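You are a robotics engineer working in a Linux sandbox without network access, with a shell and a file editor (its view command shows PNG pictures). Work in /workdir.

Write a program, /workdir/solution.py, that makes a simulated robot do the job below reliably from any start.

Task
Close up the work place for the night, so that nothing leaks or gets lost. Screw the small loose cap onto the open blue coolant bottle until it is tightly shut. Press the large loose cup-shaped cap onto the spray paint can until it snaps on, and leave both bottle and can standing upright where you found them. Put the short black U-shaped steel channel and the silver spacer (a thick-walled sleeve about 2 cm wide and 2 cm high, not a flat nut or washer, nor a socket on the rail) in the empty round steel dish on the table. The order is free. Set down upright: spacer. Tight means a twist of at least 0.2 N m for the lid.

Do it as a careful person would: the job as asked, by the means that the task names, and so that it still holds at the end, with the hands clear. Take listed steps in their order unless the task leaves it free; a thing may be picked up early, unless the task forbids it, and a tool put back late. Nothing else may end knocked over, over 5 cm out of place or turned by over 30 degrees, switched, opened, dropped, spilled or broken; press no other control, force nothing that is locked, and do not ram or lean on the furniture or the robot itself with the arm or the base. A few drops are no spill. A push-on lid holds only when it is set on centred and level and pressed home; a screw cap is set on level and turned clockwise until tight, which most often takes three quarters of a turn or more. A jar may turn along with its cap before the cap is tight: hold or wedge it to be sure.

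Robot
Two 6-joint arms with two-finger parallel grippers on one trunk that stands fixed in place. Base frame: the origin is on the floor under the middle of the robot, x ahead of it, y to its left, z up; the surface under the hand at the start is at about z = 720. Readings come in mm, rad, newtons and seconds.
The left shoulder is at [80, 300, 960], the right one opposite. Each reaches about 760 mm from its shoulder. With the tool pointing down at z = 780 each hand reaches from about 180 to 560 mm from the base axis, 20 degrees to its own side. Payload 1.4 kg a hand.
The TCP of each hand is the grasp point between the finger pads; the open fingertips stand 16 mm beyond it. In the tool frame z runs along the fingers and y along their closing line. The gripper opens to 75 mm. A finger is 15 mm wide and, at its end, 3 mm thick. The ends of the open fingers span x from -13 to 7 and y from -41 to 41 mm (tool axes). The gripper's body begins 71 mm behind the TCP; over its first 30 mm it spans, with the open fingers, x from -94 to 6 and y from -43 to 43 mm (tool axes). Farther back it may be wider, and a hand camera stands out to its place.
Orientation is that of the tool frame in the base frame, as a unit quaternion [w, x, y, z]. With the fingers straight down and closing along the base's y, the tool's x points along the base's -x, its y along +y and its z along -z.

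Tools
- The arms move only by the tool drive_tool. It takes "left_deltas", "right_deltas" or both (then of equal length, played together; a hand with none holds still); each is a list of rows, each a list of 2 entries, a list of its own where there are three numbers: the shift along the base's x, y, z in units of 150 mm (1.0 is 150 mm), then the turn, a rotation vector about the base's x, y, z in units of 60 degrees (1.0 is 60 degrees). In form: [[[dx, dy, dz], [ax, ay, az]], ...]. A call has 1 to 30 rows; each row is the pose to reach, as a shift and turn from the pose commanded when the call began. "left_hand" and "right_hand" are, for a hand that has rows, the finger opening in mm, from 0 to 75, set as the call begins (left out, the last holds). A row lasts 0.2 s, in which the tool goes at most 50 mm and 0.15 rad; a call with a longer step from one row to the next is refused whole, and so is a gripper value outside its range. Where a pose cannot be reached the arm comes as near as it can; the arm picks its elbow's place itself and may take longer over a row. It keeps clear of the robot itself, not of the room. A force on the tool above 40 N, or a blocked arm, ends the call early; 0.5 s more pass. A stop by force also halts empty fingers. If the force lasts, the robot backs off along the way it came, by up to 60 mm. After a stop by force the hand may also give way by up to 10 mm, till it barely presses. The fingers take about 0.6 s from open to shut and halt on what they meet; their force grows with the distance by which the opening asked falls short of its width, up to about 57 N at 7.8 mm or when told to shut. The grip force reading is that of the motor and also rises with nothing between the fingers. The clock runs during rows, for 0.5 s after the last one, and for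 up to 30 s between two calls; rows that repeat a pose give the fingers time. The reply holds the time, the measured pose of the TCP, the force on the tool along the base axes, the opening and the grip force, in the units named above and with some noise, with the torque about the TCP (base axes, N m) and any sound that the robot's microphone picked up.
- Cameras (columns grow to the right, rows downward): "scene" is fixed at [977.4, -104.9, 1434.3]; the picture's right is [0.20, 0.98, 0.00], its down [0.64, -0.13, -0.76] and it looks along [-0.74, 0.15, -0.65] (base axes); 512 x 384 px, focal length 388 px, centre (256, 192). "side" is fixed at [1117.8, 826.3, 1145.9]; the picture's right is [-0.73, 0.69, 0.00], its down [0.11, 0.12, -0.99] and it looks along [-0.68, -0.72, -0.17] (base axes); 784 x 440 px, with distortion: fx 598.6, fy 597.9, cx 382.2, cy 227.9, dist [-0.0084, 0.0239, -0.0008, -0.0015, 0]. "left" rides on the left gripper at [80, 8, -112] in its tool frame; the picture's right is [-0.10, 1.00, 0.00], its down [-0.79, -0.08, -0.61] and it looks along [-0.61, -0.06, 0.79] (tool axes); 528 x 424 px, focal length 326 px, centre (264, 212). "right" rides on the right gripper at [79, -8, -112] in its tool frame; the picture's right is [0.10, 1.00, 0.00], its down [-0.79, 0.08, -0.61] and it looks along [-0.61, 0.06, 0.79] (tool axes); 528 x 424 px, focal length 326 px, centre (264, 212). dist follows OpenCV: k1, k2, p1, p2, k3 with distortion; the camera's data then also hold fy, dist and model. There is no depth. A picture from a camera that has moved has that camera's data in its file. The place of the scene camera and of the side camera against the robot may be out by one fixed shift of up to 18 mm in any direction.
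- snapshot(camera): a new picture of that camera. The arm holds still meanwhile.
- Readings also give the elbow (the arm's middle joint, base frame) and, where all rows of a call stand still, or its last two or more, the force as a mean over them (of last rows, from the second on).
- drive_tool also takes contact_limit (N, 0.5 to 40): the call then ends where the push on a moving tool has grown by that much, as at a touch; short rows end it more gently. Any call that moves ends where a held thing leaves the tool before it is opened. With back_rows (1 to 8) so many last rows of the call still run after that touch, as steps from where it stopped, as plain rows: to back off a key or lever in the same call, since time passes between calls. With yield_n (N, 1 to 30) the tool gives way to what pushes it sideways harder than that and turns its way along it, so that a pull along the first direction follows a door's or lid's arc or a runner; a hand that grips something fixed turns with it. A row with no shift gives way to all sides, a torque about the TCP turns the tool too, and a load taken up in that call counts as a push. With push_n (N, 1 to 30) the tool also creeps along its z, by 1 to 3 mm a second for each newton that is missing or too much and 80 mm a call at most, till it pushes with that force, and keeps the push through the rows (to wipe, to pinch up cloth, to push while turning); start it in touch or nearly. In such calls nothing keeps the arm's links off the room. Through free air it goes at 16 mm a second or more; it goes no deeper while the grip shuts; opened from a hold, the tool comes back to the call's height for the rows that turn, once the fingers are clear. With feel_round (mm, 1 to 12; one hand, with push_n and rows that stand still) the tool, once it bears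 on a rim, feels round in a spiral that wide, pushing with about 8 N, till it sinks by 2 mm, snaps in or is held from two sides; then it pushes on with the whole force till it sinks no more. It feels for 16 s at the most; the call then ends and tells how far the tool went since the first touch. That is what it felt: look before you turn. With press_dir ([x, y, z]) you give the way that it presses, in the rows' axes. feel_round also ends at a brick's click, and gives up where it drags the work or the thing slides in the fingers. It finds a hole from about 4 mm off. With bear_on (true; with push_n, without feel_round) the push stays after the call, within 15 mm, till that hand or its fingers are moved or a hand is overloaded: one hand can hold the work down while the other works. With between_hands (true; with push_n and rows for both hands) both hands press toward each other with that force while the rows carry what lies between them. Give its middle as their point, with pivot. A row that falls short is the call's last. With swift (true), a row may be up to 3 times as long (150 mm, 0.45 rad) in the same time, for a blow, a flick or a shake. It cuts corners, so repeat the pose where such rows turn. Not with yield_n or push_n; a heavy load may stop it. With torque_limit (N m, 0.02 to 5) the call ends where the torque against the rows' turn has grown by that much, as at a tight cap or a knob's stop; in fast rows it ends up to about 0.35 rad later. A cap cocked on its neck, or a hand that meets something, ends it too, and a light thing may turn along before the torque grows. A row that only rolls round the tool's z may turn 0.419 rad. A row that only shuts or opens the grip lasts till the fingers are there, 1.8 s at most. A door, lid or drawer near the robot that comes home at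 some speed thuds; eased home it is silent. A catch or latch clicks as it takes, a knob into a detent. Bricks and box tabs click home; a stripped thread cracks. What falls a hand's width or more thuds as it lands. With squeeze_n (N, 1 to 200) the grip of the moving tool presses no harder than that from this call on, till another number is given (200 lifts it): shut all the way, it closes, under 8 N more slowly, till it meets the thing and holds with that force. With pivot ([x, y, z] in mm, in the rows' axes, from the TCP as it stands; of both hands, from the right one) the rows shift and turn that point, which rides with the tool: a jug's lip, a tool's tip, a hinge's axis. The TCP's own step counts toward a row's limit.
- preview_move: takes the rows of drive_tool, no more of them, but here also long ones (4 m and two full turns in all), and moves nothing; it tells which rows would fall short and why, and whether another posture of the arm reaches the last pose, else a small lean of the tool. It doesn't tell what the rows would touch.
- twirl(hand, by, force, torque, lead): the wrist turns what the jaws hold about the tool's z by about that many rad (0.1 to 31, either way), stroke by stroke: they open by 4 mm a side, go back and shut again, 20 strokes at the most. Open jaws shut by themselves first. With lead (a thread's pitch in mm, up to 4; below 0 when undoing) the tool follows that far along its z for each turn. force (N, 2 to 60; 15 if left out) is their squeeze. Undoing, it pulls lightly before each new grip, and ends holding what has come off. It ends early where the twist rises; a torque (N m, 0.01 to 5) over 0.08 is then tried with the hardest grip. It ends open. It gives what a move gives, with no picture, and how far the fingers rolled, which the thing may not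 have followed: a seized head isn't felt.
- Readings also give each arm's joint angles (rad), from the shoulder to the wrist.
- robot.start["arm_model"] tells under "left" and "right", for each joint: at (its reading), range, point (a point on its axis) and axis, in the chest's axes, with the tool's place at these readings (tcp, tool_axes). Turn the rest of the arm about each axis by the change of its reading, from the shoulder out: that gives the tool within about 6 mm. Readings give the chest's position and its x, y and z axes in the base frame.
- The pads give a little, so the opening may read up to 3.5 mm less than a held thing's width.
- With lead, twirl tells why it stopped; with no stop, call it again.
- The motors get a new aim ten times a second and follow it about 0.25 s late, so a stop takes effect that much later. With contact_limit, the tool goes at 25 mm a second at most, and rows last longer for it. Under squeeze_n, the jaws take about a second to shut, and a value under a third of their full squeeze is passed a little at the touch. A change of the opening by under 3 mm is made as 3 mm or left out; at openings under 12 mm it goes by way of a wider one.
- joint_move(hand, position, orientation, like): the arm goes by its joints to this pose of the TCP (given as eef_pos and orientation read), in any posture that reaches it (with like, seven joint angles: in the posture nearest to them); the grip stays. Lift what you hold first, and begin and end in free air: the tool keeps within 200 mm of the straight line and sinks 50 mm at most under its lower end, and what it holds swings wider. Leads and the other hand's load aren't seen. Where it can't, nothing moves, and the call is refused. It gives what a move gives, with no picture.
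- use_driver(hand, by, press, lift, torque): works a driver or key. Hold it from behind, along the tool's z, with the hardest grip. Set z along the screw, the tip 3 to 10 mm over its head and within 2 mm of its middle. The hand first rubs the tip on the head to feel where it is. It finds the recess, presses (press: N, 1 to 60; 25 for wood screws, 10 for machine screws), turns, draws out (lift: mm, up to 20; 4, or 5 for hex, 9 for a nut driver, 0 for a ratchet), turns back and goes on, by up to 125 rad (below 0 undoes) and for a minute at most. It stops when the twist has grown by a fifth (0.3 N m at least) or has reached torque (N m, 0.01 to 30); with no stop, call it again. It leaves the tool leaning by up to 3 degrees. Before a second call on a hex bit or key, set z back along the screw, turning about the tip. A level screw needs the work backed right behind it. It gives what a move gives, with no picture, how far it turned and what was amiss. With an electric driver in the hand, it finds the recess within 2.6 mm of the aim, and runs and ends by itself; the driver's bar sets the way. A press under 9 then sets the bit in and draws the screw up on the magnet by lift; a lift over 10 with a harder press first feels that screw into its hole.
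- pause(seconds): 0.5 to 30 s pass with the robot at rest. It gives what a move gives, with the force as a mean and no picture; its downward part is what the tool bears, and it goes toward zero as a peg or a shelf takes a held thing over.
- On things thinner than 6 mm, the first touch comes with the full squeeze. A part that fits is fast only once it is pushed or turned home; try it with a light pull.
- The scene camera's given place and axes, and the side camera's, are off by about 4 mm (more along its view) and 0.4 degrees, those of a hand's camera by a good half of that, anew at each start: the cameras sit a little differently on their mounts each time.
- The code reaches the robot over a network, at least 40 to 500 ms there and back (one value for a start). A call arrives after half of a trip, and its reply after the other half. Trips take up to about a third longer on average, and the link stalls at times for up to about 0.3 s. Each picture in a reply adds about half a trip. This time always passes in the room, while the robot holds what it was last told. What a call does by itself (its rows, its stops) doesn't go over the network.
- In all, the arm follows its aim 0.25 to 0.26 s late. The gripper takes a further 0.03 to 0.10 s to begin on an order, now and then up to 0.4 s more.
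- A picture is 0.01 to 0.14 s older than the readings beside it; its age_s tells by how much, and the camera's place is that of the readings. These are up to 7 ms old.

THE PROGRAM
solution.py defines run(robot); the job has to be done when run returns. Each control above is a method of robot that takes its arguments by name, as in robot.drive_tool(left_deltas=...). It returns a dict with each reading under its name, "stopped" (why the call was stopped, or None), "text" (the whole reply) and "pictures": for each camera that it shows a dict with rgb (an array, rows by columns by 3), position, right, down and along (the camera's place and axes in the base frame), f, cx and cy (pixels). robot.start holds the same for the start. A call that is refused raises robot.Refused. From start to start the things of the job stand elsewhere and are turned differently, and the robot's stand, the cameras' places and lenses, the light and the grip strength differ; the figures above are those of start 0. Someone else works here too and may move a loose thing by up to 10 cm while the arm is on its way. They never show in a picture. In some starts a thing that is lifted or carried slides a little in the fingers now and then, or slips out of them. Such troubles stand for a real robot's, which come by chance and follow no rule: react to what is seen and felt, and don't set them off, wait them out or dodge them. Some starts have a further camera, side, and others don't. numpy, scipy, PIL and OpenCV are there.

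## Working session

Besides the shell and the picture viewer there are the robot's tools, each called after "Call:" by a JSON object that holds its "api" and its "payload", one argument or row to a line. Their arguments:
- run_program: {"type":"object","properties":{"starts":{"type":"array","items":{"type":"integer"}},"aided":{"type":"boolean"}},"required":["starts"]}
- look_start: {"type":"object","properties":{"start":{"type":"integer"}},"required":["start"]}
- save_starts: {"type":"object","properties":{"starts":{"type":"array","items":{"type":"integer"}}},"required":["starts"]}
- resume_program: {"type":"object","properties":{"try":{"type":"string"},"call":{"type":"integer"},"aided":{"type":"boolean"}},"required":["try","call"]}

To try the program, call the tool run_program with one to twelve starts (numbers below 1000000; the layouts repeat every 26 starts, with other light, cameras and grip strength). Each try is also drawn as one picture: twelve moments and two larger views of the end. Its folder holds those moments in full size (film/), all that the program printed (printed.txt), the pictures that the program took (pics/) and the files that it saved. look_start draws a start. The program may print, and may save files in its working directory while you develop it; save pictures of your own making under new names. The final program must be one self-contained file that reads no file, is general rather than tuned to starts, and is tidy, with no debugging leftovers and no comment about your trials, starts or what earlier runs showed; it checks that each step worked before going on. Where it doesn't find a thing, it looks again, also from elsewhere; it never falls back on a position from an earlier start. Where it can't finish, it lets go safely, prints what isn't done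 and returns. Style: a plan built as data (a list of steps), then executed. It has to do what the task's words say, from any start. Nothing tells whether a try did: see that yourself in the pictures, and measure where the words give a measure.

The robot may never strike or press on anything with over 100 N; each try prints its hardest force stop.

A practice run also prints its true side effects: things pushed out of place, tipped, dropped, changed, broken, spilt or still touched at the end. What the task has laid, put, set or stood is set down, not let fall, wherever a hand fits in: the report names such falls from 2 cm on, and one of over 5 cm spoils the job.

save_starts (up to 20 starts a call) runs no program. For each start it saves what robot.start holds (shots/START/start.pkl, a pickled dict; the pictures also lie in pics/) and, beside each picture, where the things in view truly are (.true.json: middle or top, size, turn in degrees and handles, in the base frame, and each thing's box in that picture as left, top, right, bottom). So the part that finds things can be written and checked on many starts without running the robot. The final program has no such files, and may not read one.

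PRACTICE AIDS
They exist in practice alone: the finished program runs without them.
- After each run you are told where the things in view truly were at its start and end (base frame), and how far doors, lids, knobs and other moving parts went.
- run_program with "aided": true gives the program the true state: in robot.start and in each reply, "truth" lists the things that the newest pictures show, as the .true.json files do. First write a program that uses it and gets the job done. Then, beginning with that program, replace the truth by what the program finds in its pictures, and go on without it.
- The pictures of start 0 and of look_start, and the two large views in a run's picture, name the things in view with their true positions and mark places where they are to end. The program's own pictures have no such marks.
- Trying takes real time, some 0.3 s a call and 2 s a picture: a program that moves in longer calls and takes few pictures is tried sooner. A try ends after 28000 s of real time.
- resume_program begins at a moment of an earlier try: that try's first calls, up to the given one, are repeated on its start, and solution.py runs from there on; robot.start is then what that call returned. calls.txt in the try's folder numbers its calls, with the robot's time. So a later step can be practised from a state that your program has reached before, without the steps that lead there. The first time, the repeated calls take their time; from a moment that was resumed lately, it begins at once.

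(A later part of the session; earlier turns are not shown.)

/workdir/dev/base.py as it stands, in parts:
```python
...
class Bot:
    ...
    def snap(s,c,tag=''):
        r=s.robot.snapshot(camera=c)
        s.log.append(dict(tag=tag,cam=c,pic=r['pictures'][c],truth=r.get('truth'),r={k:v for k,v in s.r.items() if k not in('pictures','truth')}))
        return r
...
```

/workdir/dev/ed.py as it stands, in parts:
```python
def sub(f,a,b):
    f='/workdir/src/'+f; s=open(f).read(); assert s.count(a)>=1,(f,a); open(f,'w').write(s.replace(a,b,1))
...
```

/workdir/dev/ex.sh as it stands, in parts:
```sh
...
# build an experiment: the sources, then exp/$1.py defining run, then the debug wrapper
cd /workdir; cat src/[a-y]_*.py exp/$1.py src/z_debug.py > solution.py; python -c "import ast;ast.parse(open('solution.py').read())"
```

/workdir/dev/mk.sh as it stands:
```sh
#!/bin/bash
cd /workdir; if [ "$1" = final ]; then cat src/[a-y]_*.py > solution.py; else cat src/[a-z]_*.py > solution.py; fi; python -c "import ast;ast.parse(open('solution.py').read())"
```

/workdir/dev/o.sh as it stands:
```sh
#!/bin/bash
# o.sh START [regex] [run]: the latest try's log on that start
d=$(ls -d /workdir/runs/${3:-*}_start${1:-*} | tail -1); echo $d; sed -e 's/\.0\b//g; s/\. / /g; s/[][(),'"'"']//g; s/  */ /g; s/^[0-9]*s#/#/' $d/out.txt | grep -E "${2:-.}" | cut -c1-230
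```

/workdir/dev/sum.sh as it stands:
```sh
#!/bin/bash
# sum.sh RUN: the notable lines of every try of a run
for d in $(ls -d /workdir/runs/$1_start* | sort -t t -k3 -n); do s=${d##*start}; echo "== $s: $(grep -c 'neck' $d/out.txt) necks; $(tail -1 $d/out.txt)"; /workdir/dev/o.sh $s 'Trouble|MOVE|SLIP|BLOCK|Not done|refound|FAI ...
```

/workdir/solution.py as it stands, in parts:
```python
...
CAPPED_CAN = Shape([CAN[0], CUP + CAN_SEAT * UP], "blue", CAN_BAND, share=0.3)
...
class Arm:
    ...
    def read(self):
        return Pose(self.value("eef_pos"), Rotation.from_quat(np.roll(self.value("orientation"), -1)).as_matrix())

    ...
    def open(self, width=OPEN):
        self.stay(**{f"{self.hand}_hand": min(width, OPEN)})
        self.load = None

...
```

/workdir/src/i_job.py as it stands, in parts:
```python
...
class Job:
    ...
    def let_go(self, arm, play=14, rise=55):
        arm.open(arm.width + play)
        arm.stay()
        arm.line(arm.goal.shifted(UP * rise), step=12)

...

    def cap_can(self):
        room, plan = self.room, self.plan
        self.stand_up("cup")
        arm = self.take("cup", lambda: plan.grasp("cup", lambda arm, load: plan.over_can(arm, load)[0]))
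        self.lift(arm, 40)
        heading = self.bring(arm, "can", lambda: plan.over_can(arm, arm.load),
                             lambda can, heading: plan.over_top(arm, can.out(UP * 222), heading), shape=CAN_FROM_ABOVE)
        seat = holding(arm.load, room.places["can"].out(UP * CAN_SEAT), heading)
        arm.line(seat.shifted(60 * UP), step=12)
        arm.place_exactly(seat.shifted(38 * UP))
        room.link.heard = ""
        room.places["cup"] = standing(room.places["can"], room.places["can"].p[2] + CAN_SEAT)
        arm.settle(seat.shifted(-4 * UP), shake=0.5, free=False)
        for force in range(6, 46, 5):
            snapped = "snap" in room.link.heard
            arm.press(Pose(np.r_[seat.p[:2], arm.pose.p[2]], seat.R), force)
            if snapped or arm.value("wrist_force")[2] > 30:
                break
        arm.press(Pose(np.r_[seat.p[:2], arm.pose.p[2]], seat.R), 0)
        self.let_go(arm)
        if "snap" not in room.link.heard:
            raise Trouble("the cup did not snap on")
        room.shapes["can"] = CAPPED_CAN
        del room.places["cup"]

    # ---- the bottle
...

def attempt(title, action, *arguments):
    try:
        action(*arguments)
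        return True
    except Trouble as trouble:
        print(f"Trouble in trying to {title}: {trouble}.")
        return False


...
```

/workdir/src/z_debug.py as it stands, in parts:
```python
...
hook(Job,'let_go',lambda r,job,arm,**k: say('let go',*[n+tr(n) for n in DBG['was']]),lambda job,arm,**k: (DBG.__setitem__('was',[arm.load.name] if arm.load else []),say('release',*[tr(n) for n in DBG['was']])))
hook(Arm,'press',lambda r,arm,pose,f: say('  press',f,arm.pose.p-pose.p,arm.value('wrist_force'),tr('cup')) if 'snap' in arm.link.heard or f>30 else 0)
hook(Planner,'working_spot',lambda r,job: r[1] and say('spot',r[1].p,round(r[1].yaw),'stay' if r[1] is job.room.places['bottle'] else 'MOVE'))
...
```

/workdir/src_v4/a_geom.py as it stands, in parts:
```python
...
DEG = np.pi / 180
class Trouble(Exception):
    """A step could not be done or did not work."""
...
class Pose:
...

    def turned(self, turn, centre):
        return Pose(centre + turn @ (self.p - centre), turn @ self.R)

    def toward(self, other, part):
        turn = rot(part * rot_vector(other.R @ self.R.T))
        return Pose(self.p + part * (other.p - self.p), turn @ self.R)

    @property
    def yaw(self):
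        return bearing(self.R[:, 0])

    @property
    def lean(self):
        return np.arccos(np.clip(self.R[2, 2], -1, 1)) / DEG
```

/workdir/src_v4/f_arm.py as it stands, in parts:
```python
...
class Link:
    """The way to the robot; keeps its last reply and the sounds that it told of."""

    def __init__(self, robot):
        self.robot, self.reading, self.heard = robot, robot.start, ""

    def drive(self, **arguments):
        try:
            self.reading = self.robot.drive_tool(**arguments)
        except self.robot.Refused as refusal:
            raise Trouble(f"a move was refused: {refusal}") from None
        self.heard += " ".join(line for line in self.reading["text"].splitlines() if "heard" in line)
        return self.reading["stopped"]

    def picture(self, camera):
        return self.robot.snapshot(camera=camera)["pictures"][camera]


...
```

Call:
{"api": "run_program", "payload": {
  "starts": [78,85,90],
  "aided": true
}}

```text
start 78: the program ran to its end; ended at 484 s after 240 calls; force stops 0; side effects: none; picture: runs/037_start78/film.png
truly, at the start (base frame, mm): coolant bottle middle [430.0, 225.0, 831.0], turned -151.0 degrees; spray can middle [346.0, -219.0, 809.0], turned -113.0 degrees; steel channel middle [333.0, -127.0, 733.0], turned 113.0 degrees; dish top [562.0, -40.0, 734.0], turned 83.0 degrees; steel spacer middle [349.0, -12.0, 730.0], turned -147.0 degrees; lid middle [520.0, -220.0, 746.0], turned -90.0 degrees; cross screwdriver middle [615.0, -400.0, 735.0], turned -86.0 degrees; lid middle [540.0, 200.0, 731.0], turned -90.0 degrees; flat screwdriver middle [665.0, -420.0, 735.0], turned -83.0 degrees; washer middle [600.0, 290.0, 721.0], turned -90.0 degrees; washer middle [600.0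, 350.0, 721.0], turned -90.0 degrees; washer middle [608.0, 320.0, 721.0], turned -90.0 degrees; steel parts dish middle [562.0, -40.0, 741.0], turned 83.0 degrees; nut middle [607.0, 454.0, 724.0], turned -40.0 degrees; nut middle [601.0, 482.0, 724.0], turned -65.0 degrees; sponge middle [750.0, -330.0, 736.0]
truly, at the end (base frame, mm): coolant bottle middle [433.0, 222.0, 832.0], turned -151.0 degrees; spray can middle [346.0, -219.0, 809.0], turned -113.0 degrees; steel channel middle [333.0, -127.0, 733.0], turned 113.0 degrees; dish top [562.0, -40.0, 734.0], turned 83.0 degrees; steel spacer middle [349.0, -12.0, 730.0], turned -147.0 degrees; lid middle [346.0, -219.0, 893.0], turned -114.0 degrees; lid middle [433.0, 222.0, 936.0], turned 83.0 degrees; washer middle [600.0, 290.0, 721.0], turned -90.0 degrees; washer middle [600.0, 350.0, 721.0], turned -90.0 degrees; washer middle [608.0, 320.0, 721.0], turned -90.0 degrees; cross screwdriver middle [615.0, -400.0, 735.0], turned -86.0 degrees
truly, parts that move: pliers handle turns from 0 (shut) to 28 (open) degrees: 0 at the start, 0 to 0 on the way, 0 at the end

start 85: the program ran to its end; ended at 609 s after 262 calls; force stops 0; side effects: none; picture: runs/037_start85/film.png
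truly, at the start (base frame, mm): coolant bottle middle [444.0, 155.0, 831.0], turned -45.0 degrees; spray can middle [496.0, -314.0, 809.0], turned 7.0 degrees; steel channel middle [558.0, -105.0, 733.0], turned 54.0 degrees; dish top [614.0, 32.0, 734.0], turned 163.0 degrees; steel spacer middle [386.0, 27.0, 730.0], turned 137.0 degrees; lid middle [570.0, -220.0, 746.0], turned -90.0 degrees; lid middle [590.0, 200.0, 731.0], turned -90.0 degrees; washer middle [650.0, 290.0, 721.0], turned -90.0 degrees; washer middle [650.0, 350.0, 721.0], turned -90.0 degrees; washer middle [658.0, 320.0, 721.0], turned -90.0 degrees; cross screwdriver middle [665.0, -400.0, 735.0], turned -86.0 degrees; nut middle [657.0, 454.0, 724.0], turned -40.0 degrees; nut middle [651.0, 482.0, 724.0], turned -65.0 degrees; flat screwdriver middle [715.0, -420.0, 735.0], turned -83.0 degrees; steel parts dish middle [614.0, 32.0, 741.0], turned 163.0 degrees; socket middle [662.0, 586.0, 742.0], turned -90.0 degrees
truly, at the end (base frame, mm): coolant bottle middle [446.0, 155.0, 832.0], turned -47.0 degrees; spray can middle [499.0, -314.0, 809.0], turned 5.0 degrees; steel channel middle [558.0, -105.0, 733.0], turned 54.0 degrees; dish top [614.0, 32.0, 734.0], turned 163.0 degrees; steel spacer middle [386.0, 27.0, 730.0], turned 137.0 degrees; lid middle [446.0, 155.0, 936.0], turned 128.0 degrees; lid middle [499.0, -314.0, 893.0], turned -57.0 degrees
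truly, parts that move: pliers handle turns from 0 (shut) to 28 (open) degrees: 0 at the start, 0 to 0 on the way, 0 at the end

start 90: the program ran to its end; ended at 592 s after 279 calls; force stops 0; side effects: none; picture: runs/037_start90/film.png
truly, at the start (base frame, mm): coolant bottle middle [479.0, 306.0, 831.0], turned 96.0 degrees; spray can middle [393.0, -129.0, 809.0], turned -130.0 degrees; steel channel middle [345.0, 63.0, 733.0], turned 29.0 degrees; dish top [529.0, 36.0, 734.0], turned 15.0 degrees; steel spacer middle [401.0, -40.0, 730.0], turned 115.0 degrees; lid middle [520.0, -220.0, 746.0], turned -90.0 degrees; cross screwdriver middle [615.0, -400.0, 735.0], turned -86.0 degrees; flat screwdriver middle [665.0, -420.0, 735.0], turned -83.0 degrees; nut middle [595.0, 510.0, 724.0], turned -90.0 degrees; socket middle [612.0, 586.0, 742.0], turned -90.0 degrees; socket middle [612.0, 619.0, 742.0], turned -90.0 degrees; nut middle [601.0, 482.0, 724.0], turned -65.0 degrees; socket middle [612.0, 652.0, 742.0], turned -90.0 degrees; nut middle [607.0, 454.0, 724.0], turned -40.0 degrees; socket middle [612.0, 685.0, 742.0], turned -90.0 degrees; sponge middle [750.0, -330.0, 736.0]
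truly, at the end (base frame, mm): coolant bottle middle [475.0, 305.0, 832.0], turned 100.0 degrees; spray can middle [395.0, -126.0, 809.0], turned -130.0 degrees; steel channel middle [345.0, 63.0, 733.0], turned 29.0 degrees; dish top [529.0, 36.0, 734.0], turned 15.0 degrees; steel spacer middle [401.0, -40.0, 730.0], turned 115.0 degrees; lid middle [475.0, 305.0, 935.0], turned 66.0 degrees; lid middle [395.0, -126.0, 893.0], turned -89.0 degrees; washer middle [600.0, 290.0, 721.0], turned -90.0 degrees; washer middle [600.0, 350.0, 721.0], turned -90.0 degrees; washer middle [608.0, 320.0, 721.0], turned -90.0 degrees; cross screwdriver middle [615.0, -400.0, 735.0], turned -86.0 degrees
truly, parts that move: pliers handle turns from 0 (shut) to 28 (open) degrees: 0 at the start, 0 to 0 on the way, 0 at the end
```

```bash
cd /workdir; dev/sum.sh 037; grep -hE "tight|heard|release|All is" runs/037_*/out.txt | cut -c1-200
```

```text
== 78: 7 necks; 483s#240 end; cpu 36
Trouble in trying to press the cup onto the can: the cup did not snap on.
Trouble in trying to screw the cap onto the bottle: injected.
== 85: 2 necks; 606s#262 end; cpu 38
Trouble in trying to press the cup onto the can: the cup did not snap on.
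#78 spot 438.4 158.8 720 50 MOVE
Trouble in trying to screw the cap onto the bottle: injected.
== 90: 4 necks; 590s#279 end; cpu 52
Trouble in trying to press the cup onto the can: the cup did not snap on.
#77 spot 475.7 308.4 720 56 MOVE
Trouble in trying to screw the cap onto the bottle: injected.
79s#35 release T[ 346 -218  868] y-114 t1
120s#61   | heard: snap
123s#63 release T[ 347 -219  867] y-114 t0
462s#223 tight 8 13 10 11 10 8 12 13 7 7 -6 3 10 12 9 14 11 7 19 33 41 42 40 -4 -6 -6 36 68 -1 T[430 223 925] y83 t1 T[431 222 720] y-151 t1
462s#223 release T[430 223 925] y83 t1
All is done.
101s#38 release T[ 497 -315  868] y-56 t1
167s#68   | heard: snap
170s#70 release T[ 499 -314  867] y-57 t0
238s#94 release T[442 155 720] y-126 t1
526s#224 tight -10 18 18 13 16 12 13 7 14 5 -8 -8 10 10 11 11 12 11 15 8 20 7 -7 -6 33 44 41 45 53 88 1 T[447 157 925] y50 t1 T[450 157 719] y-125 t1
526s#224 release T[447 157 925] y50 t1
595s#251 release T[446 155 721] y-47 t0
All is done.
94s#39 release T[ 394 -128  868] y-73 t1
143s#67   | heard: snap
146s#69 release T[ 395 -127  867] y-89 t0
216s#93 release T[481 306 721] y51 t0
519s#240 tight 11 15 12 15 15 15 14 7 7 -1 -5 -9 10 14 12 8 12 7 22 28 34 42 0 -9 -7 43 41 64 4 T[476 308 925] y12 t1 T[479 309 719] y47 t1
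519s#240 release T[476 308 925] y12 t1
582s#268 release T[475 306 720] y100 t1
All is done.
```

```bash
cd /workdir; grep -il crack runs/*/out.txt | head; dev/mk.sh final; python - <<'EOF'
import ast,re,collections
s=open('solution.py').read(); t=ast.parse(s)
defs=set()
for n in ast.walk(t):
    if isinstance(n,(ast.FunctionDef,ast.ClassDef)): defs.add(n.name)
    if isinstance(n,ast.Name) and isinstance(n.ctx,ast.Store): defs.add(n.id)
    if isinstance(n,ast.Attribute) and isinstance(n.ctx,ast.Store): defs.add(n.attr)
    if isinstance(n,ast.alias): defs.add(n.asname or n.name)
uses=collections.Counter()
for n in ast.walk(t):
    if isinstance(n,ast.Name) and isinstance(n.ctx,ast.Load): uses[n.id]+=1
    if isinstance(n,ast.Attribute) and isinstance(n.ctx,ast.Load): uses[n.attr]+=1
print('unused',[d for d in defs if not uses[d]])
# unused locals / args per function
for f in ast.walk(t):
    if isinstance(f,ast.FunctionDef):
        st={n.id for n in ast.walk(f) if isinstance(n,ast.Name) and isinstance(n.ctx,ast.Store)}|{a.arg for a in f.args.args}
        ld={n.id for n in ast.walk(f) if isinstance(n,ast.Name) and isinstance(n.ctx,ast.Load)}
        if st-ld-{'_','self'}: print(f.name,st-ld-{'_','self'})
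EOF
grep -n "\.lean\b" solution.py | cut -c1-140; grep -nE "truth|open\(['\"]|pickle|print\(|start [0-9]|trial" solution.py; wc -l solution.py; awk 'length>120' solution.py; grep -n -B2 -A1 "^# -----" solution.py | head -60
```

```text
unused ['run', '__matmul__', '_']
1065:        height = self.grip.height + 0.4 * self.opening * abs(np.sin(self.lean * DEG)) + min(self.tilt, 0) / 5.5
1066:        return tool_at(place.out(UP * height), self.heading, self.tilt, self.lean)
1365:        tool = arm.pose.turned(rot(rot_z(grasp.heading) @ [-grasp.lean, 0, 0]), arm.pose.out(PINCH))
1697:        print(f"Trouble in trying to {title}: {trouble}.")
1711:    print(f"Not done: {'; '.join(undone)}." if undone else "All is done.")
1711 solution.py
24-
25-
26:# ---------------------------------------------------------------- geometry
27-
--
98-
99-
100:# ---------------------------------------------------------------- shapes
101-
--
258-
259-
260:# ---------------------------------------------------------------- vision
261-
--
439-
440-
441:# ---------------------------------------------------------------- arm geometry
442-
--
509-
510-
511:# ---------------------------------------------------------------- calibration
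512-
--
565-
566-
567:# ---------------------------------------------------------------- one arm
568-
--
765-
766-
767:# ---------------------------------------------------------------- the room: what is where, and ways through it
768-
--
1050-
1051-
1052:# ---------------------------------------------------------------- choosing poses
1053-
--
1306-
1307-
1308:# ---------------------------------------------------------------- the job
1309-
```

```bash
cd /workdir; python - <<'EOF'
import sys; sys.path.insert(0,'dev')
from ed import *
sub('a_geom.py','''
    @property
    def lean(self):
        return np.arccos(np.clip(self.R[2, 2], -1, 1)) / DEG
''','')
sub('i_job.py','''    def cap_can(self):
        room, plan = self.room, self.plan
''','''    def cap_can(self):
        room = self.room
        if not room.link.heard_snap:
            self.press_cup_on()
        if not room.link.heard_snap:
            raise Trouble("the cup did not snap on")
        room.shapes["can"] = CAPPED_CAN
        room.places.pop("cup", None)

    def press_cup_on(self):
        """Set the cup on the can and press harder and harder, till one step after it is heard to snap."""
        room, plan = self.room, self.plan
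''')
sub('i_job.py','''        room.link.heard = ""
''','')
sub('i_job.py','''            snapped = "snap" in room.link.heard
''','''            snapped = room.link.heard_snap
''')
sub('i_job.py','''        self.let_go(arm)
        if "snap" not in room.link.heard:
            raise Trouble("the cup did not snap on")
        room.shapes["can"] = CAPPED_CAN
        del room.places["cup"]
''','''        self.let_go(arm)
''')
sub('f_arm.py','''keeps its last reply and the sounds that it told of."""''','''keeps its last reply, and whether a snap has been heard."""''')
sub('f_arm.py','''self.robot, self.reading, self.heard = robot, robot.start, ""''','''self.robot, self.reading, self.heard_snap = robot, robot.start, False''')
sub('f_arm.py','''        self.heard += " ".join(line for line in self.reading["text"].splitlines() if "heard" in line)
''','''        self.heard_snap |= any("heard" in line and "snap" in line for line in self.reading["text"].splitlines())
''')
sub('i_job.py','''def attempt(title, action, *arguments):
    try:
        action(*arguments)
        return True
    except Trouble as trouble:
''','''def attempt(title, action, *arguments):
    """Whether the action went through; a reckoning that fails counts as a trouble, too."""
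    try:
        action(*arguments)
        return True
    except (Trouble, LookupError, ValueError) as trouble:
''')
sub('z_debug.py',"if 'snap' in arm.link.heard or","if arm.link.heard_snap or")
EOF
dev/mk.sh final; sed -n '/^Step = /,$p' solution.py; grep -n "heard" solution.py; md5sum solution.py; cp solution.py dev/final_1.py
```

```text
Step = collections.namedtuple("Step", "title action arguments", defaults=((),))
PLAN = [
    Step("look round", Job.look_round),
    Step("put the channel in the dish", Job.put_in_dish, ("channel", False)),
    Step("stand the spacer in the dish", Job.put_in_dish, ("spacer", True)),
    Step("press the cup onto the can", Job.cap_can),
    Step("screw the cap onto the bottle", Job.shut_bottle),
    Step("leave the bottle where it was found", Job.return_bottle),
    Step("see that bottle and can stand", Job.look_over),
]
ATTEMPTS = 4


def attempt(title, action, *arguments):
    """Whether the action went through; a reckoning that fails counts as a trouble, too."""
    try:
        action(*arguments)
        return True
    except (Trouble, LookupError, ValueError) as trouble:
        print(f"Trouble in trying to {title}: {trouble}.")
        return False


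def run(robot):
    job, undone = Job(robot), []
    for step in PLAN:
        for _ in range(ATTEMPTS):
            done = attempt(step.title, step.action, job, *step.arguments)
            any(attempt("clear the hands", job.clear_hands) for _ in range(3))
            if done:
                break
        else:
            undone.append(step.title)
    print(f"Not done: {'; '.join(undone)}." if undone else "All is done.")
610:    """The way to the robot; keeps its last reply, and whether a snap has been heard."""
613:        self.robot, self.reading, self.heard_snap = robot, robot.start, False
620:        self.heard_snap |= any("heard" in line and "snap" in line for line in self.reading["text"].splitlines())
1460:        if not room.link.heard_snap:
1462:        if not room.link.heard_snap:
1468:        """Set the cup on the can and press harder and harder, till one step after it is heard to snap."""
1481:            snapped = room.link.heard_snap
7f1290f9694d9612774844721805f323  solution.py
```

Call:
{"api": "run_program", "payload": {
  "starts": [104,105,106,107,108,109,110,111,112,113,114,115]
}}

```text
start 104: the program ran to its end; ended at 458 s after 215 calls; force stops 0; side effects: none; picture: runs/038_start104/film.png
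truly, at the start (base frame, mm): coolant bottle middle [430.0, 225.0, 831.0], turned -151.0 degrees; spray can middle [346.0, -219.0, 809.0], turned -113.0 degrees; steel channel middle [333.0, -127.0, 733.0], turned 113.0 degrees; dish top [562.0, -40.0, 734.0], turned 83.0 degrees; steel spacer middle [349.0, -12.0, 730.0], turned -147.0 degrees; lid middle [520.0, -220.0, 746.0], turned -90.0 degrees; cross screwdriver middle [615.0, -400.0, 735.0], turned -86.0 degrees; lid middle [540.0, 200.0, 731.0], turned -90.0 degrees; flat screwdriver middle [665.0, -420.0, 735.0], turned -83.0 degrees; washer middle [600.0, 290.0, 721.0], turned -90.0 degrees; washer middle [600.0, 350.0, 721.0], turned -90.0 degrees; washer middle [608.0, 320.0, 721.0], turned -90.0 degrees; steel parts dish middle [562.0, -40.0, 741.0], turned 83.0 degrees; nut middle [607.0, 454.0, 724.0], turned -40.0 degrees; nut middle [601.0, 482.0, 724.0], turned -65.0 degrees; sponge middle [750.0, -330.0, 736.0]
truly, at the end (base frame, mm): coolant bottle middle [433.0, 219.0, 832.0], turned -151.0 degrees; spray can middle [346.0, -219.0, 809.0], turned -113.0 degrees; steel channel middle [578.0, -32.0, 747.0], turned 118.0 degrees; dish top [562.0, -40.0, 734.0], turned 83.0 degrees; steel spacer middle [529.0, -59.0, 744.0], turned -165.0 degrees; lid middle [346.0, -219.0, 893.0], turned -113.0 degrees; lid middle [433.0, 219.0, 936.0], turned 69.0 degrees; washer middle [600.0, 290.0, 721.0], turned -90.0 degrees; washer middle [600.0, 350.0, 721.0], turned -90.0 degrees; washer middle [608.0, 320.0, 721.0], turned -90.0 degrees; cross screwdriver middle [615.0, -400.0, 735.0], turned -86.0 degrees
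truly, parts that move: pliers handle turns from 0 (shut) to 28 (open) degrees: 0 at the start, 0 to 0 on the way, 0 at the end
All is done.

start 105: the program ran to its end; ended at 573 s after 242 calls; force stops 0; side effects: none; picture: runs/038_start105/film.png
truly, at the start (base frame, mm): coolant bottle middle [396.0, 195.0, 831.0], turned -87.0 degrees; spray can middle [414.0, -266.0, 809.0], turned -64.0 degrees; steel channel middle [372.0, -70.0, 733.0], turned -92.0 degrees; dish top [542.0, 35.0, 734.0], turned -154.0 degrees; steel spacer middle [323.0, -40.0, 730.0], turned -88.0 degrees; lid middle [540.0, 200.0, 731.0], turned -90.0 degrees; washer middle [600.0, 290.0, 721.0], turned -90.0 degrees; lid middle [520.0, -220.0, 746.0], turned -90.0 degrees; washer middle [600.0, 350.0, 721.0], turned -90.0 degrees; washer middle [608.0, 320.0, 721.0], turned -90.0 degrees; nut middle [607.0, 454.0, 724.0], turned -40.0 degrees; nut middle [601.0, 482.0, 724.0], turned -65.0 degrees; nut middle [595.0, 510.0, 724.0], turned -90.0 degrees; steel parts dish middle [542.0, 35.0, 741.0], turned -154.0 degrees; cross screwdriver middle [615.0, -400.0, 735.0], turned -86.0 degrees; hex key middle [730.0, 430.0, 722.0], turned -140.0 degrees
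truly, at the end (base frame, mm): coolant bottle middle [400.0, 195.0, 832.0], turned -92.0 degrees; spray can middle [414.0, -266.0, 809.0], turned -64.0 degrees; steel channel middle [560.0, 26.0, 747.0], turned -119.0 degrees; dish top [542.0, 35.0, 734.0], turned -154.0 degrees; steel spacer middle [522.0, 47.0, 744.0], turned -40.0 degrees; lid middle [400.0, 195.0, 936.0], turned 80.0 degrees; lid middle [414.0, -266.0, 893.0], turned -154.0 degrees; washer middle [600.0, 290.0, 721.0], turned -90.0 degrees; washer middle [600.0, 350.0, 721.0], turned -90.0 degrees; washer middle [608.0, 320.0, 721.0], turned -90.0 degrees; cross screwdriver middle [615.0, -400.0, 735.0], turned -86.0 degrees
truly, parts that move: pliers handle turns from 0 (shut) to 28 (open) degrees: 0 at the start, 0 to 0 on the way, 0 at the end
All is done.

start 106: the program ran to its end; ended at 519 s after 217 calls; force stops 0; side effects: none; picture: runs/038_start106/film.png
truly, at the start (base frame, mm): coolant bottle middle [390.0, 260.0, 831.0], turned -138.0 degrees; spray can middle [405.0, -240.0, 809.0], turned -61.0 degrees; steel channel middle [345.0, 73.0, 733.0], turned -90.0 degrees; dish top [501.0, 8.0, 734.0], turned -105.0 degrees; steel spacer middle [450.0, 171.0, 730.0], turned -99.0 degrees; lid middle [540.0, 250.0, 731.0], turned -90.0 degrees; washer middle [600.0, 340.0, 721.0], turned -90.0 degrees; washer middle [608.0, 370.0, 721.0], turned -90.0 degrees; washer middle [600.0, 400.0, 721.0], turned -90.0 degrees; nut middle [607.0, 504.0, 724.0], turned -40.0 degrees; lid middle [520.0, -170.0, 746.0], turned -90.0 degrees; nut middle [601.0, 532.0, 724.0], turned -65.0 degrees; nut middle [595.0, 560.0, 724.0], turned -90.0 degrees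; hex key middle [730.0, 480.0, 722.0], turned -140.0 degrees; steel parts dish middle [501.0, 8.0, 741.0], turned -105.0 degrees; large washer middle [831.0, 318.0, 943.0], turned -82.0 degrees
truly, at the end (base frame, mm): coolant bottle middle [394.0, 261.0, 831.0], turned -138.0 degrees; spray can middle [406.0, -239.0, 809.0], turned -61.0 degrees; steel channel middle [519.0, -3.0, 747.0], turned -124.0 degrees; dish top [501.0, 8.0, 734.0], turned -105.0 degrees; steel spacer middle [469.0, 27.0, 744.0], turned -143.0 degrees; lid middle [394.0, 261.0, 935.0], turned -31.0 degrees; lid middle [406.0, -239.0, 893.0], turned -66.0 degrees; washer middle [600.0, 340.0, 721.0], turned -90.0 degrees; cross screwdriver middle [615.0, -350.0, 735.0], turned -86.0 degrees; washer middle [600.0, 400.0, 721.0], turned -90.0 degrees; washer middle [608.0, 370.0, 721.0], turned -90.0 degrees
truly, parts that move: pliers handle turns from 0 (shut) to 28 (open) degrees: 0 at the start, 0 to 0 on the way, 0 at the end
All is done.

start 107: the program ran to its end; ended at 520 s after 236 calls; force stops 0; side effects: none; picture: runs/038_start107/film.png
truly, at the start (base frame, mm): coolant bottle middle [426.0, 301.0, 831.0], turned 75.0 degrees; spray can middle [429.0, -231.0, 809.0], turned -94.0 degrees; steel channel middle [470.0, -137.0, 733.0], turned 4.0 degrees; dish top [607.0, 36.0, 734.0], turned -82.0 degrees; steel spacer middle [397.0, 121.0, 730.0], turned 21.0 degrees; lid middle [570.0, -220.0, 746.0], turned -90.0 degrees; cross screwdriver middle [665.0, -400.0, 735.0], turned -86.0 degrees; nut middle [645.0, 510.0, 724.0], turned -90.0 degrees; flat screwdriver middle [715.0, -420.0, 735.0], turned -83.0 degrees; nut middle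 [651.0, 482.0, 724.0], turned -65.0 degrees; nut middle [657.0, 454.0, 724.0], turned -40.0 degrees; washer middle [650.0, 350.0, 721.0], turned -90.0 degrees; insulating tape middle [675.0, -585.0, 729.0], turned -90.0 degrees; steel parts dish middle [607.0, 36.0, 741.0], turned -82.0 degrees; washer middle [658.0, 320.0, 721.0], turned -90.0 degrees; washer middle [650.0, 290.0, 721.0], turned -90.0 degrees
truly, at the end (base frame, mm): coolant bottle middle [428.0, 303.0, 831.0], turned 77.0 degrees; spray can middle [429.0, -231.0, 809.0], turned -94.0 degrees; steel channel middle [628.0, 27.0, 747.0], turned 65.0 degrees; dish top [607.0, 36.0, 734.0], turned -82.0 degrees; steel spacer middle [600.0, 49.0, 744.0], turned 22.0 degrees; lid middle [428.0, 303.0, 935.0], turned 38.0 degrees; lid middle [429.0, -231.0, 893.0], turned -133.0 degrees
truly, parts that move: pliers handle turns from 0 (shut) to 28 (open) degrees: 0 at the start, 0 to 0 on the way, 0 at the end
All is done.

start 108: the program ran to its end; ended at 548 s after 227 calls; force stops 0; side effects: none; picture: runs/038_start108/film.png
truly, at the start (base frame, mm): coolant bottle middle [460.0, 258.0, 831.0], turned 70.0 degrees; spray can middle [407.0, -211.0, 809.0], turned -79.0 degrees; steel channel middle [375.0, -77.0, 733.0], turned 57.0 degrees; dish top [543.0, -35.0, 734.0], turned 120.0 degrees; steel spacer middle [483.0, 145.0, 730.0], turned 60.0 degrees; lid middle [520.0, -220.0, 746.0], turned -90.0 degrees; cross screwdriver middle [615.0, -400.0, 735.0], turned -86.0 degrees; lid middle [540.0, 200.0, 731.0], turned -90.0 degrees; flat screwdriver middle [665.0, -420.0, 735.0], turned -83.0 degrees; washer middle [600.0, 290.0, 721.0], turned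 -90.0 degrees; steel parts dish middle [543.0, -35.0, 741.0], turned 120.0 degrees; washer middle [600.0, 350.0, 721.0], turned -90.0 degrees; washer middle [608.0, 320.0, 721.0], turned -90.0 degrees; nut middle [607.0, 454.0, 724.0], turned -40.0 degrees; nut middle [601.0, 482.0, 724.0], turned -65.0 degrees; sponge middle [750.0, -330.0, 736.0]
truly, at the end (base frame, mm): coolant bottle middle [462.0, 262.0, 832.0], turned 71.0 degrees; spray can middle [409.0, -211.0, 809.0], turned -79.0 degrees; steel channel middle [563.0, -45.0, 747.0], turned 55.0 degrees; dish top [543.0, -35.0, 734.0], turned 120.0 degrees; steel spacer middle [515.0, -16.0, 744.0], turned 2.0 degrees; lid middle [409.0, -211.0, 893.0], turned -111.0 degrees; lid middle [462.0, 262.0, 935.0], turned 22.0 degrees; washer middle [600.0, 290.0, 721.0], turned -90.0 degrees; washer middle [600.0, 350.0, 721.0], turned -90.0 degrees; washer middle [608.0, 320.0, 721.0], turned -90.0 degrees; cross screwdriver middle [615.0, -400.0, 735.0], turned -86.0 degrees
truly, parts that move: pliers handle turns from 0 (shut) to 28 (open) degrees: 0 at the start, 0 to 0 on the way, 0 at the end
All is done.

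start 109: the program ran to its end; ended at 426 s after 220 calls; force stops 0; side effects: none; picture: runs/038_start109/film.png
truly, at the start (base frame, mm): coolant bottle middle [455.0, 316.0, 831.0], turned -120.0 degrees; spray can middle [471.0, -256.0, 809.0], turned 161.0 degrees; steel channel middle [402.0, -12.0, 733.0], turned -94.0 degrees; dish top [578.0, -39.0, 734.0], turned 163.0 degrees; steel spacer middle [418.0, 57.0, 730.0], turned 40.0 degrees; lid middle [570.0, -220.0, 746.0], turned -90.0 degrees; cross screwdriver middle [665.0, -400.0, 735.0], turned -86.0 degrees; steel parts dish middle [578.0, -39.0, 741.0], turned 163.0 degrees; nut middle [645.0, 510.0, 724.0], turned -90.0 degrees; flat screwdriver middle [715.0, -420.0, 735.0], turned -83.0 degrees; nut middle [651.0, 482.0, 724.0], turned -65.0 degrees; socket middle [662.0, 586.0, 742.0], turned -90.0 degrees; socket middle [662.0, 619.0, 742.0], turned -90.0 degrees; nut middle [657.0, 454.0, 724.0], turned -40.0 degrees; socket middle [662.0, 652.0, 742.0], turned -90.0 degrees; socket middle [662.0, 685.0, 742.0], turned -90.0 degrees
truly, at the end (base frame, mm): coolant bottle middle [457.0, 316.0, 831.0], turned -121.0 degrees; spray can middle [470.0, -257.0, 809.0], turned 161.0 degrees; steel channel middle [598.0, -30.0, 747.0], turned -63.0 degrees; dish top [578.0, -39.0, 734.0], turned 164.0 degrees; steel spacer middle [553.0, -52.0, 744.0], turned 23.0 degrees; lid middle [457.0, 316.0, 935.0], turned 28.0 degrees; lid middle [470.0, -257.0, 893.0], turned -63.0 degrees
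truly, parts that move: pliers handle turns from 0 (shut) to 28 (open) degrees: 0 at the start, 0 to 0 on the way, 0 at the end
All is done.

start 110: the program ran to its end; ended at 608 s after 270 calls; force stops 0; side effects: none; picture: runs/038_start110/film.png
truly, at the start (base frame, mm): coolant bottle middle [484.0, 101.0, 831.0], turned 119.0 degrees; spray can middle [499.0, -345.0, 809.0], turned -158.0 degrees; steel channel middle [480.0, -74.0, 733.0], turned -160.0 degrees; dish top [648.0, -108.0, 734.0], turned -149.0 degrees; steel spacer middle [505.0, -147.0, 730.0], turned 25.0 degrees; lid middle [620.0, -270.0, 746.0], turned -90.0 degrees; lid middle [640.0, 150.0, 731.0], turned -90.0 degrees; washer middle [700.0, 300.0, 721.0], turned -90.0 degrees; washer middle [700.0, 240.0, 721.0], turned -90.0 degrees; steel parts dish middle [648.0, -108.0, 741.0], turned -149.0 degrees; washer middle [708.0, 270.0, 721.0], turned -90.0 degrees; nut middle [707.0, 404.0, 724.0], turned -40.0 degrees; nut middle [701.0, 432.0, 724.0], turned -65.0 degrees; nut middle [695.0, 460.0, 724.0], turned -90.0 degrees; cross screwdriver middle [715.0, -450.0, 735.0], turned -86.0 degrees; socket middle [712.0, 536.0, 742.0], turned -90.0 degrees
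truly, at the end (base frame, mm): coolant bottle middle [483.0, 102.0, 832.0], turned 116.0 degrees; spray can middle [500.0, -346.0, 809.0], turned -158.0 degrees; steel channel middle [667.0, -103.0, 747.0], turned 108.0 degrees; dish top [648.0, -108.0, 734.0], turned -149.0 degrees; steel spacer middle [611.0, -120.0, 744.0], turned 24.0 degrees; lid middle [500.0, -346.0, 893.0], turned -69.0 degrees; lid middle [483.0, 102.0, 936.0], turned 113.0 degrees
truly, parts that move: pliers handle turns from 0 (shut) to 28 (open) degrees: 0 at the start, 0 to 0 on the way, 0 at the end
All is done.

start 111: the program ran to its end; ended at 541 s after 259 calls; force stops 0; side effects: none; picture: runs/038_start111/film.png
truly, at the start (base frame, mm): coolant bottle middle [444.0, 155.0, 831.0], turned -45.0 degrees; spray can middle [496.0, -314.0, 809.0], turned 7.0 degrees; steel channel middle [558.0, -105.0, 733.0], turned 54.0 degrees; dish top [614.0, 32.0, 734.0], turned 163.0 degrees; steel spacer middle [386.0, 27.0, 730.0], turned 137.0 degrees; lid middle [570.0, -220.0, 746.0], turned -90.0 degrees; lid middle [590.0, 200.0, 731.0], turned -90.0 degrees; washer middle [650.0, 290.0, 721.0], turned -90.0 degrees; washer middle [650.0, 350.0, 721.0], turned -90.0 degrees; washer middle [658.0, 320.0, 721.0], turned -90.0 degrees; cross screwdriver middle [665.0, -400.0, 735.0], turned -86.0 degrees; nut middle [657.0, 454.0, 724.0], turned -40.0 degrees; nut middle [651.0, 482.0, 724.0], turned -65.0 degrees; nut middle [645.0, 510.0, 724.0], turned -90.0 degrees; flat screwdriver middle [715.0, -420.0, 735.0], turned -83.0 degrees; steel parts dish middle [614.0, 32.0, 741.0], turned 163.0 degrees
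truly, at the end (base frame, mm): coolant bottle middle [444.0, 155.0, 832.0], turned -47.0 degrees; spray can middle [498.0, -314.0, 809.0], turned 6.0 degrees; steel channel middle [625.0, 39.0, 747.0], turned 119.0 degrees; dish top [614.0, 32.0, 734.0], turned 163.0 degrees; steel spacer middle [586.0, 48.0, 744.0], turned 177.0 degrees; lid middle [444.0, 155.0, 936.0], turned 129.0 degrees; lid middle [498.0, -314.0, 893.0], turned -56.0 degrees
truly, parts that move: pliers handle turns from 0 (shut) to 28 (open) degrees: 0 at the start, 0 to 0 on the way, 0 at the end
All is done.

start 112: the program ran to its end; ended at 590 s after 286 calls; force stops 0; side effects: none; picture: runs/038_start112/film.png
truly, at the start (base frame, mm): coolant bottle middle [427.0, 231.0, 831.0], turned -11.0 degrees; spray can middle [416.0, -186.0, 809.0], turned 58.0 degrees; steel channel middle [463.0, -22.0, 733.0], turned 49.0 degrees; dish top [614.0, 16.0, 734.0], turned -166.0 degrees; steel spacer middle [382.0, 116.0, 730.0], turned -17.0 degrees; lid middle [570.0, -220.0, 746.0], turned -90.0 degrees; cross screwdriver middle [665.0, -400.0, 735.0], turned -86.0 degrees; lid middle [590.0, 200.0, 731.0], turned -90.0 degrees; flat screwdriver middle [715.0, -420.0, 735.0], turned -83.0 degrees; washer middle [650.0, 290.0, 721.0], turned -90.0 degrees; washer middle [650.0, 350.0, 721.0], turned -90.0 degrees; washer middle [658.0, 320.0, 721.0], turned -90.0 degrees; steel parts dish middle [614.0, 16.0, 741.0], turned -166.0 degrees; nut middle [657.0, 454.0, 724.0], turned -40.0 degrees; nut middle [651.0, 482.0, 724.0], turned -65.0 degrees; insulating tape middle [675.0, -585.0, 729.0], turned -90.0 degrees
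truly, at the end (base frame, mm): coolant bottle middle [436.0, 251.0, 832.0], turned -8.0 degrees; spray can middle [417.0, -186.0, 809.0], turned 59.0 degrees; steel channel middle [629.0, 9.0, 747.0], turned 62.0 degrees; dish top [614.0, 16.0, 734.0], turned -166.0 degrees; steel spacer middle [583.0, 32.0, 744.0], turned -18.0 degrees; lid middle [436.0, 251.0, 936.0], turned 12.0 degrees; lid middle [417.0, -186.0, 893.0], turned -111.0 degrees
truly, parts that move: pliers handle turns from 0 (shut) to 28 (open) degrees: 0 at the start, 0 to 0 on the way, 0 at the end
Trouble in trying to put the channel in the dish: stopped in row 4 (left hand): the held thing left the tool; the commanded pose is now the measured one.
All is done.

start 113: the program ran to its end; ended at 545 s after 258 calls; force stops 0; side effects: none; picture: runs/038_start113/film.png
truly, at the start (base frame, mm): coolant bottle middle [429.0, 255.0, 831.0], turned -178.0 degrees; spray can middle [543.0, -176.0, 809.0], turned 109.0 degrees; steel channel middle [432.0, -100.0, 733.0], turned -4.0 degrees; dish top [614.0, -26.0, 734.0], turned 179.0 degrees; steel spacer middle [475.0, -32.0, 730.0], turned -172.0 degrees; lid middle [570.0, -270.0, 746.0], turned -90.0 degrees; cross screwdriver middle [665.0, -450.0, 735.0], turned -86.0 degrees; lid middle [590.0, 150.0, 731.0], turned -90.0 degrees; steel parts dish middle [614.0, -26.0, 741.0], turned 179.0 degrees; flat screwdriver middle [715.0, -470.0, 735.0], turned -83.0 degrees; washer middle [650.0, 300.0, 721.0], turned -90.0 degrees; washer middle [650.0, 240.0, 721.0], turned -90.0 degrees; washer middle [658.0, 270.0, 721.0], turned -90.0 degrees; nut middle [657.0, 404.0, 724.0], turned -40.0 degrees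; nut middle [651.0, 432.0, 724.0], turned -65.0 degrees; nut middle [645.0, 460.0, 724.0], turned -90.0 degrees
truly, at the end (base frame, mm): coolant bottle middle [427.0, 256.0, 832.0], turned -178.0 degrees; spray can middle [543.0, -176.0, 809.0], turned 110.0 degrees; steel channel middle [630.0, -19.0, 747.0], turned -63.0 degrees; dish top [614.0, -26.0, 734.0], turned 179.0 degrees; steel spacer middle [580.0, -44.0, 744.0], turned -177.0 degrees; lid middle [427.0, 256.0, 936.0], turned -30.0 degrees; lid middle [543.0, -176.0, 893.0], turned -154.0 degrees
truly, parts that move: pliers handle turns from 0 (shut) to 28 (open) degrees: 0 at the start, 0 to 0 on the way, 0 at the end
All is done.

start 114: the program ran to its end; ended at 602 s after 259 calls; force stops 0; side effects: none; picture: runs/038_start114/film.png
truly, at the start (base frame, mm): coolant bottle middle [478.0, 355.0, 831.0], turned -102.0 degrees; spray can middle [364.0, -166.0, 809.0], turned 15.0 degrees; steel channel middle [373.0, 43.0, 733.0], turned -67.0 degrees; dish top [552.0, -14.0, 734.0], turned 14.0 degrees; steel spacer middle [412.0, 113.0, 730.0], turned -25.0 degrees; lid middle [520.0, -170.0, 746.0], turned -90.0 degrees; cross screwdriver middle [615.0, -350.0, 735.0], turned -86.0 degrees; flat screwdriver middle [665.0, -370.0, 735.0], turned -83.0 degrees; nut middle [595.0, 560.0, 724.0], turned -90.0 degrees; nut middle [601.0, 532.0, 724.0], turned -65.0 degrees; nut middle [607.0, 504.0, 724.0], turned -40.0 degrees; socket middle [612.0, 636.0, 742.0], turned -90.0 degrees; steel parts dish middle [552.0, -14.0, 741.0], turned 14.0 degrees; insulating tape middle [625.0, -535.0, 729.0], turned -90.0 degrees; washer middle [600.0, 400.0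, 721.0], turned -90.0 degrees; sponge middle [750.0, -280.0, 736.0]
truly, at the end (base frame, mm): coolant bottle middle [477.0, 354.0, 831.0], turned -101.0 degrees; spray can middle [364.0, -166.0, 809.0], turned 15.0 degrees; steel channel middle [568.0, -6.0, 747.0], turned -59.0 degrees; dish top [552.0, -14.0, 734.0], turned 14.0 degrees; steel spacer middle [526.0, -18.0, 744.0], turned -43.0 degrees; lid middle [364.0, -166.0, 893.0], turned -112.0 degrees; lid middle [477.0, 354.0, 935.0], turned 36.0 degrees; washer middle [600.0, 340.0, 721.0], turned -90.0 degrees; cross screwdriver middle [615.0, -350.0, 735.0], turned -86.0 degrees; washer middle [600.0, 400.0, 721.0], turned -90.0 degrees; washer middle [608.0, 370.0, 721.0], turned -90.0 degrees
truly, parts that move: pliers handle turns from 0 (shut) to 28 (open) degrees: 0 at the start, 0 to 0 on the way, 0 at the end
All is done.

start 115: the program ran to its end; ended at 438 s after 218 calls; force stops 0; side effects: none; picture: runs/038_start115/film.png
truly, at the start (base frame, mm): coolant bottle middle [423.0, 211.0, 831.0], turned 80.0 degrees; spray can middle [439.0, -339.0, 809.0], turned -37.0 degrees; steel channel middle [438.0, -139.0, 733.0], turned 16.0 degrees; dish top [611.0, -131.0, 734.0], turned -16.0 degrees; steel spacer middle [465.0, 45.0, 730.0], turned 125.0 degrees; lid middle [570.0, -270.0, 746.0], turned -90.0 degrees; lid middle [590.0, 150.0, 731.0], turned -90.0 degrees; washer middle [650.0, 300.0, 721.0], turned -90.0 degrees; steel parts dish middle [611.0, -131.0, 741.0], turned -16.0 degrees; washer middle [650.0, 240.0, 721.0], turned -90.0 degrees; washer middle [658.0, 270.0, 721.0], turned -90.0 degrees; nut middle [657.0, 404.0, 724.0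], turned -40.0 degrees; cross screwdriver middle [665.0, -450.0, 735.0], turned -86.0 degrees
truly, at the end (base frame, mm): coolant bottle middle [429.0, 210.0, 831.0], turned 76.0 degrees; spray can middle [440.0, -340.0, 809.0], turned -37.0 degrees; steel channel middle [632.0, -126.0, 747.0], turned 107.0 degrees; dish top [611.0, -131.0, 734.0], turned -16.0 degrees; steel spacer middle [578.0, -142.0, 744.0], turned 100.0 degrees; lid middle [429.0, 210.0, 935.0], turned 91.0 degrees; lid middle [440.0, -340.0, 893.0], turned -40.0 degrees
truly, parts that move: pliers handle turns from 0 (shut) to 28 (open) degrees: 0 at the start, 0 to 0 on the way, 0 at the end
All is done.
```

```bash
cd /workdir; md5sum solution.py dev/final_1.py; ls runs/038_start112 runs/038_start112/film; head -c 900 runs/038_start112/calls.txt; echo; echo ...; tail -n 5 runs/038_start112/calls.txt | cut -c1-300; for d in runs/038_start*; do echo "$d: $(tr '\n' ' ' < $d/printed.txt | cut -c1-200)"; done
```

```text
7f1290f9694d9612774844721805f323  solution.py
7f1290f9694d9612774844721805f323  dev/final_1.py
runs/038_start112:
calls.txt
film
film.png
pics
printed.txt
solution.py

runs/038_start112/film:
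00_0s.png
01_21s.png
02_78s.png
03_94s.png
04_144s.png
05_180s.png
06_237s.png
07_292s.png
08_362s.png
09_449s.png
10_578s.png
11_590s.png
1 1.8 s drive_tool
2 3.2 s drive_tool
3 5.0 s drive_tool
4 6.4 s drive_tool
5 8.8 s drive_tool
6 8.9 s snapshot
7 11.2 s drive_tool
8 11.3 s snapshot
9 14.0 s drive_tool
10 14.0 s snapshot
11 15.7 s drive_tool
12 15.8 s snapshot
13 18.1 s drive_tool
14 18.2 s snapshot
15 21.1 s drive_tool
16 21.2 s snapshot
17 21.4 s snapshot
18 48.9 s snapshot
19 50.9 s drive_tool
20 53.9 s drive_tool
21 56.5 s drive_tool
22 56.6 s snapshot
23 61.0 s drive_tool
24 61.1 s snapshot
25 65.5 s drive_tool
26 67.1 s drive_tool
27 67.9 s drive_tool
28 70.2 s drive_tool
29 71.0 s drive_tool
30 71.8 s drive_tool
31 73.2 s drive_tool
32 76.0 s drive_tool
33 78.4 s drive_tool
34 78.4 s snapshot
35 81.2 s drive_tool
36 81.3 s snapshot
37 83.6 s drive_tool
38 83.7 s snapshot
39 86.4 s drive_tool
40 86.5 s snapshot
41 89.2 s drive_tool
42 89.2 s snapshot
43 91.5 s drive_tool
44 91.6 s snapshot
45 94.3 s drive_tool
46
...
282 589.3 s snapshot
283 589.6 s snapshot
284 589.8 s snapshot
285 589.9 s snapshot
286 590.2 s snapshot
runs/038_start104: All is done. 
runs/038_start105: All is done. 
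runs/038_start106: All is done. 
runs/038_start107: All is done. 
runs/038_start108: All is done. 
runs/038_start109: All is done. 
runs/038_start110: All is done. 
runs/038_start111: All is done. 
runs/038_start112: Trouble in trying to put the channel in the dish: stopped in row 4 (left hand): the held thing left the tool; the commanded pose is now the measured one. All is done. 
runs/038_start113: All is done. 
runs/038_start114: All is done. 
runs/038_start115: All is done. 
```

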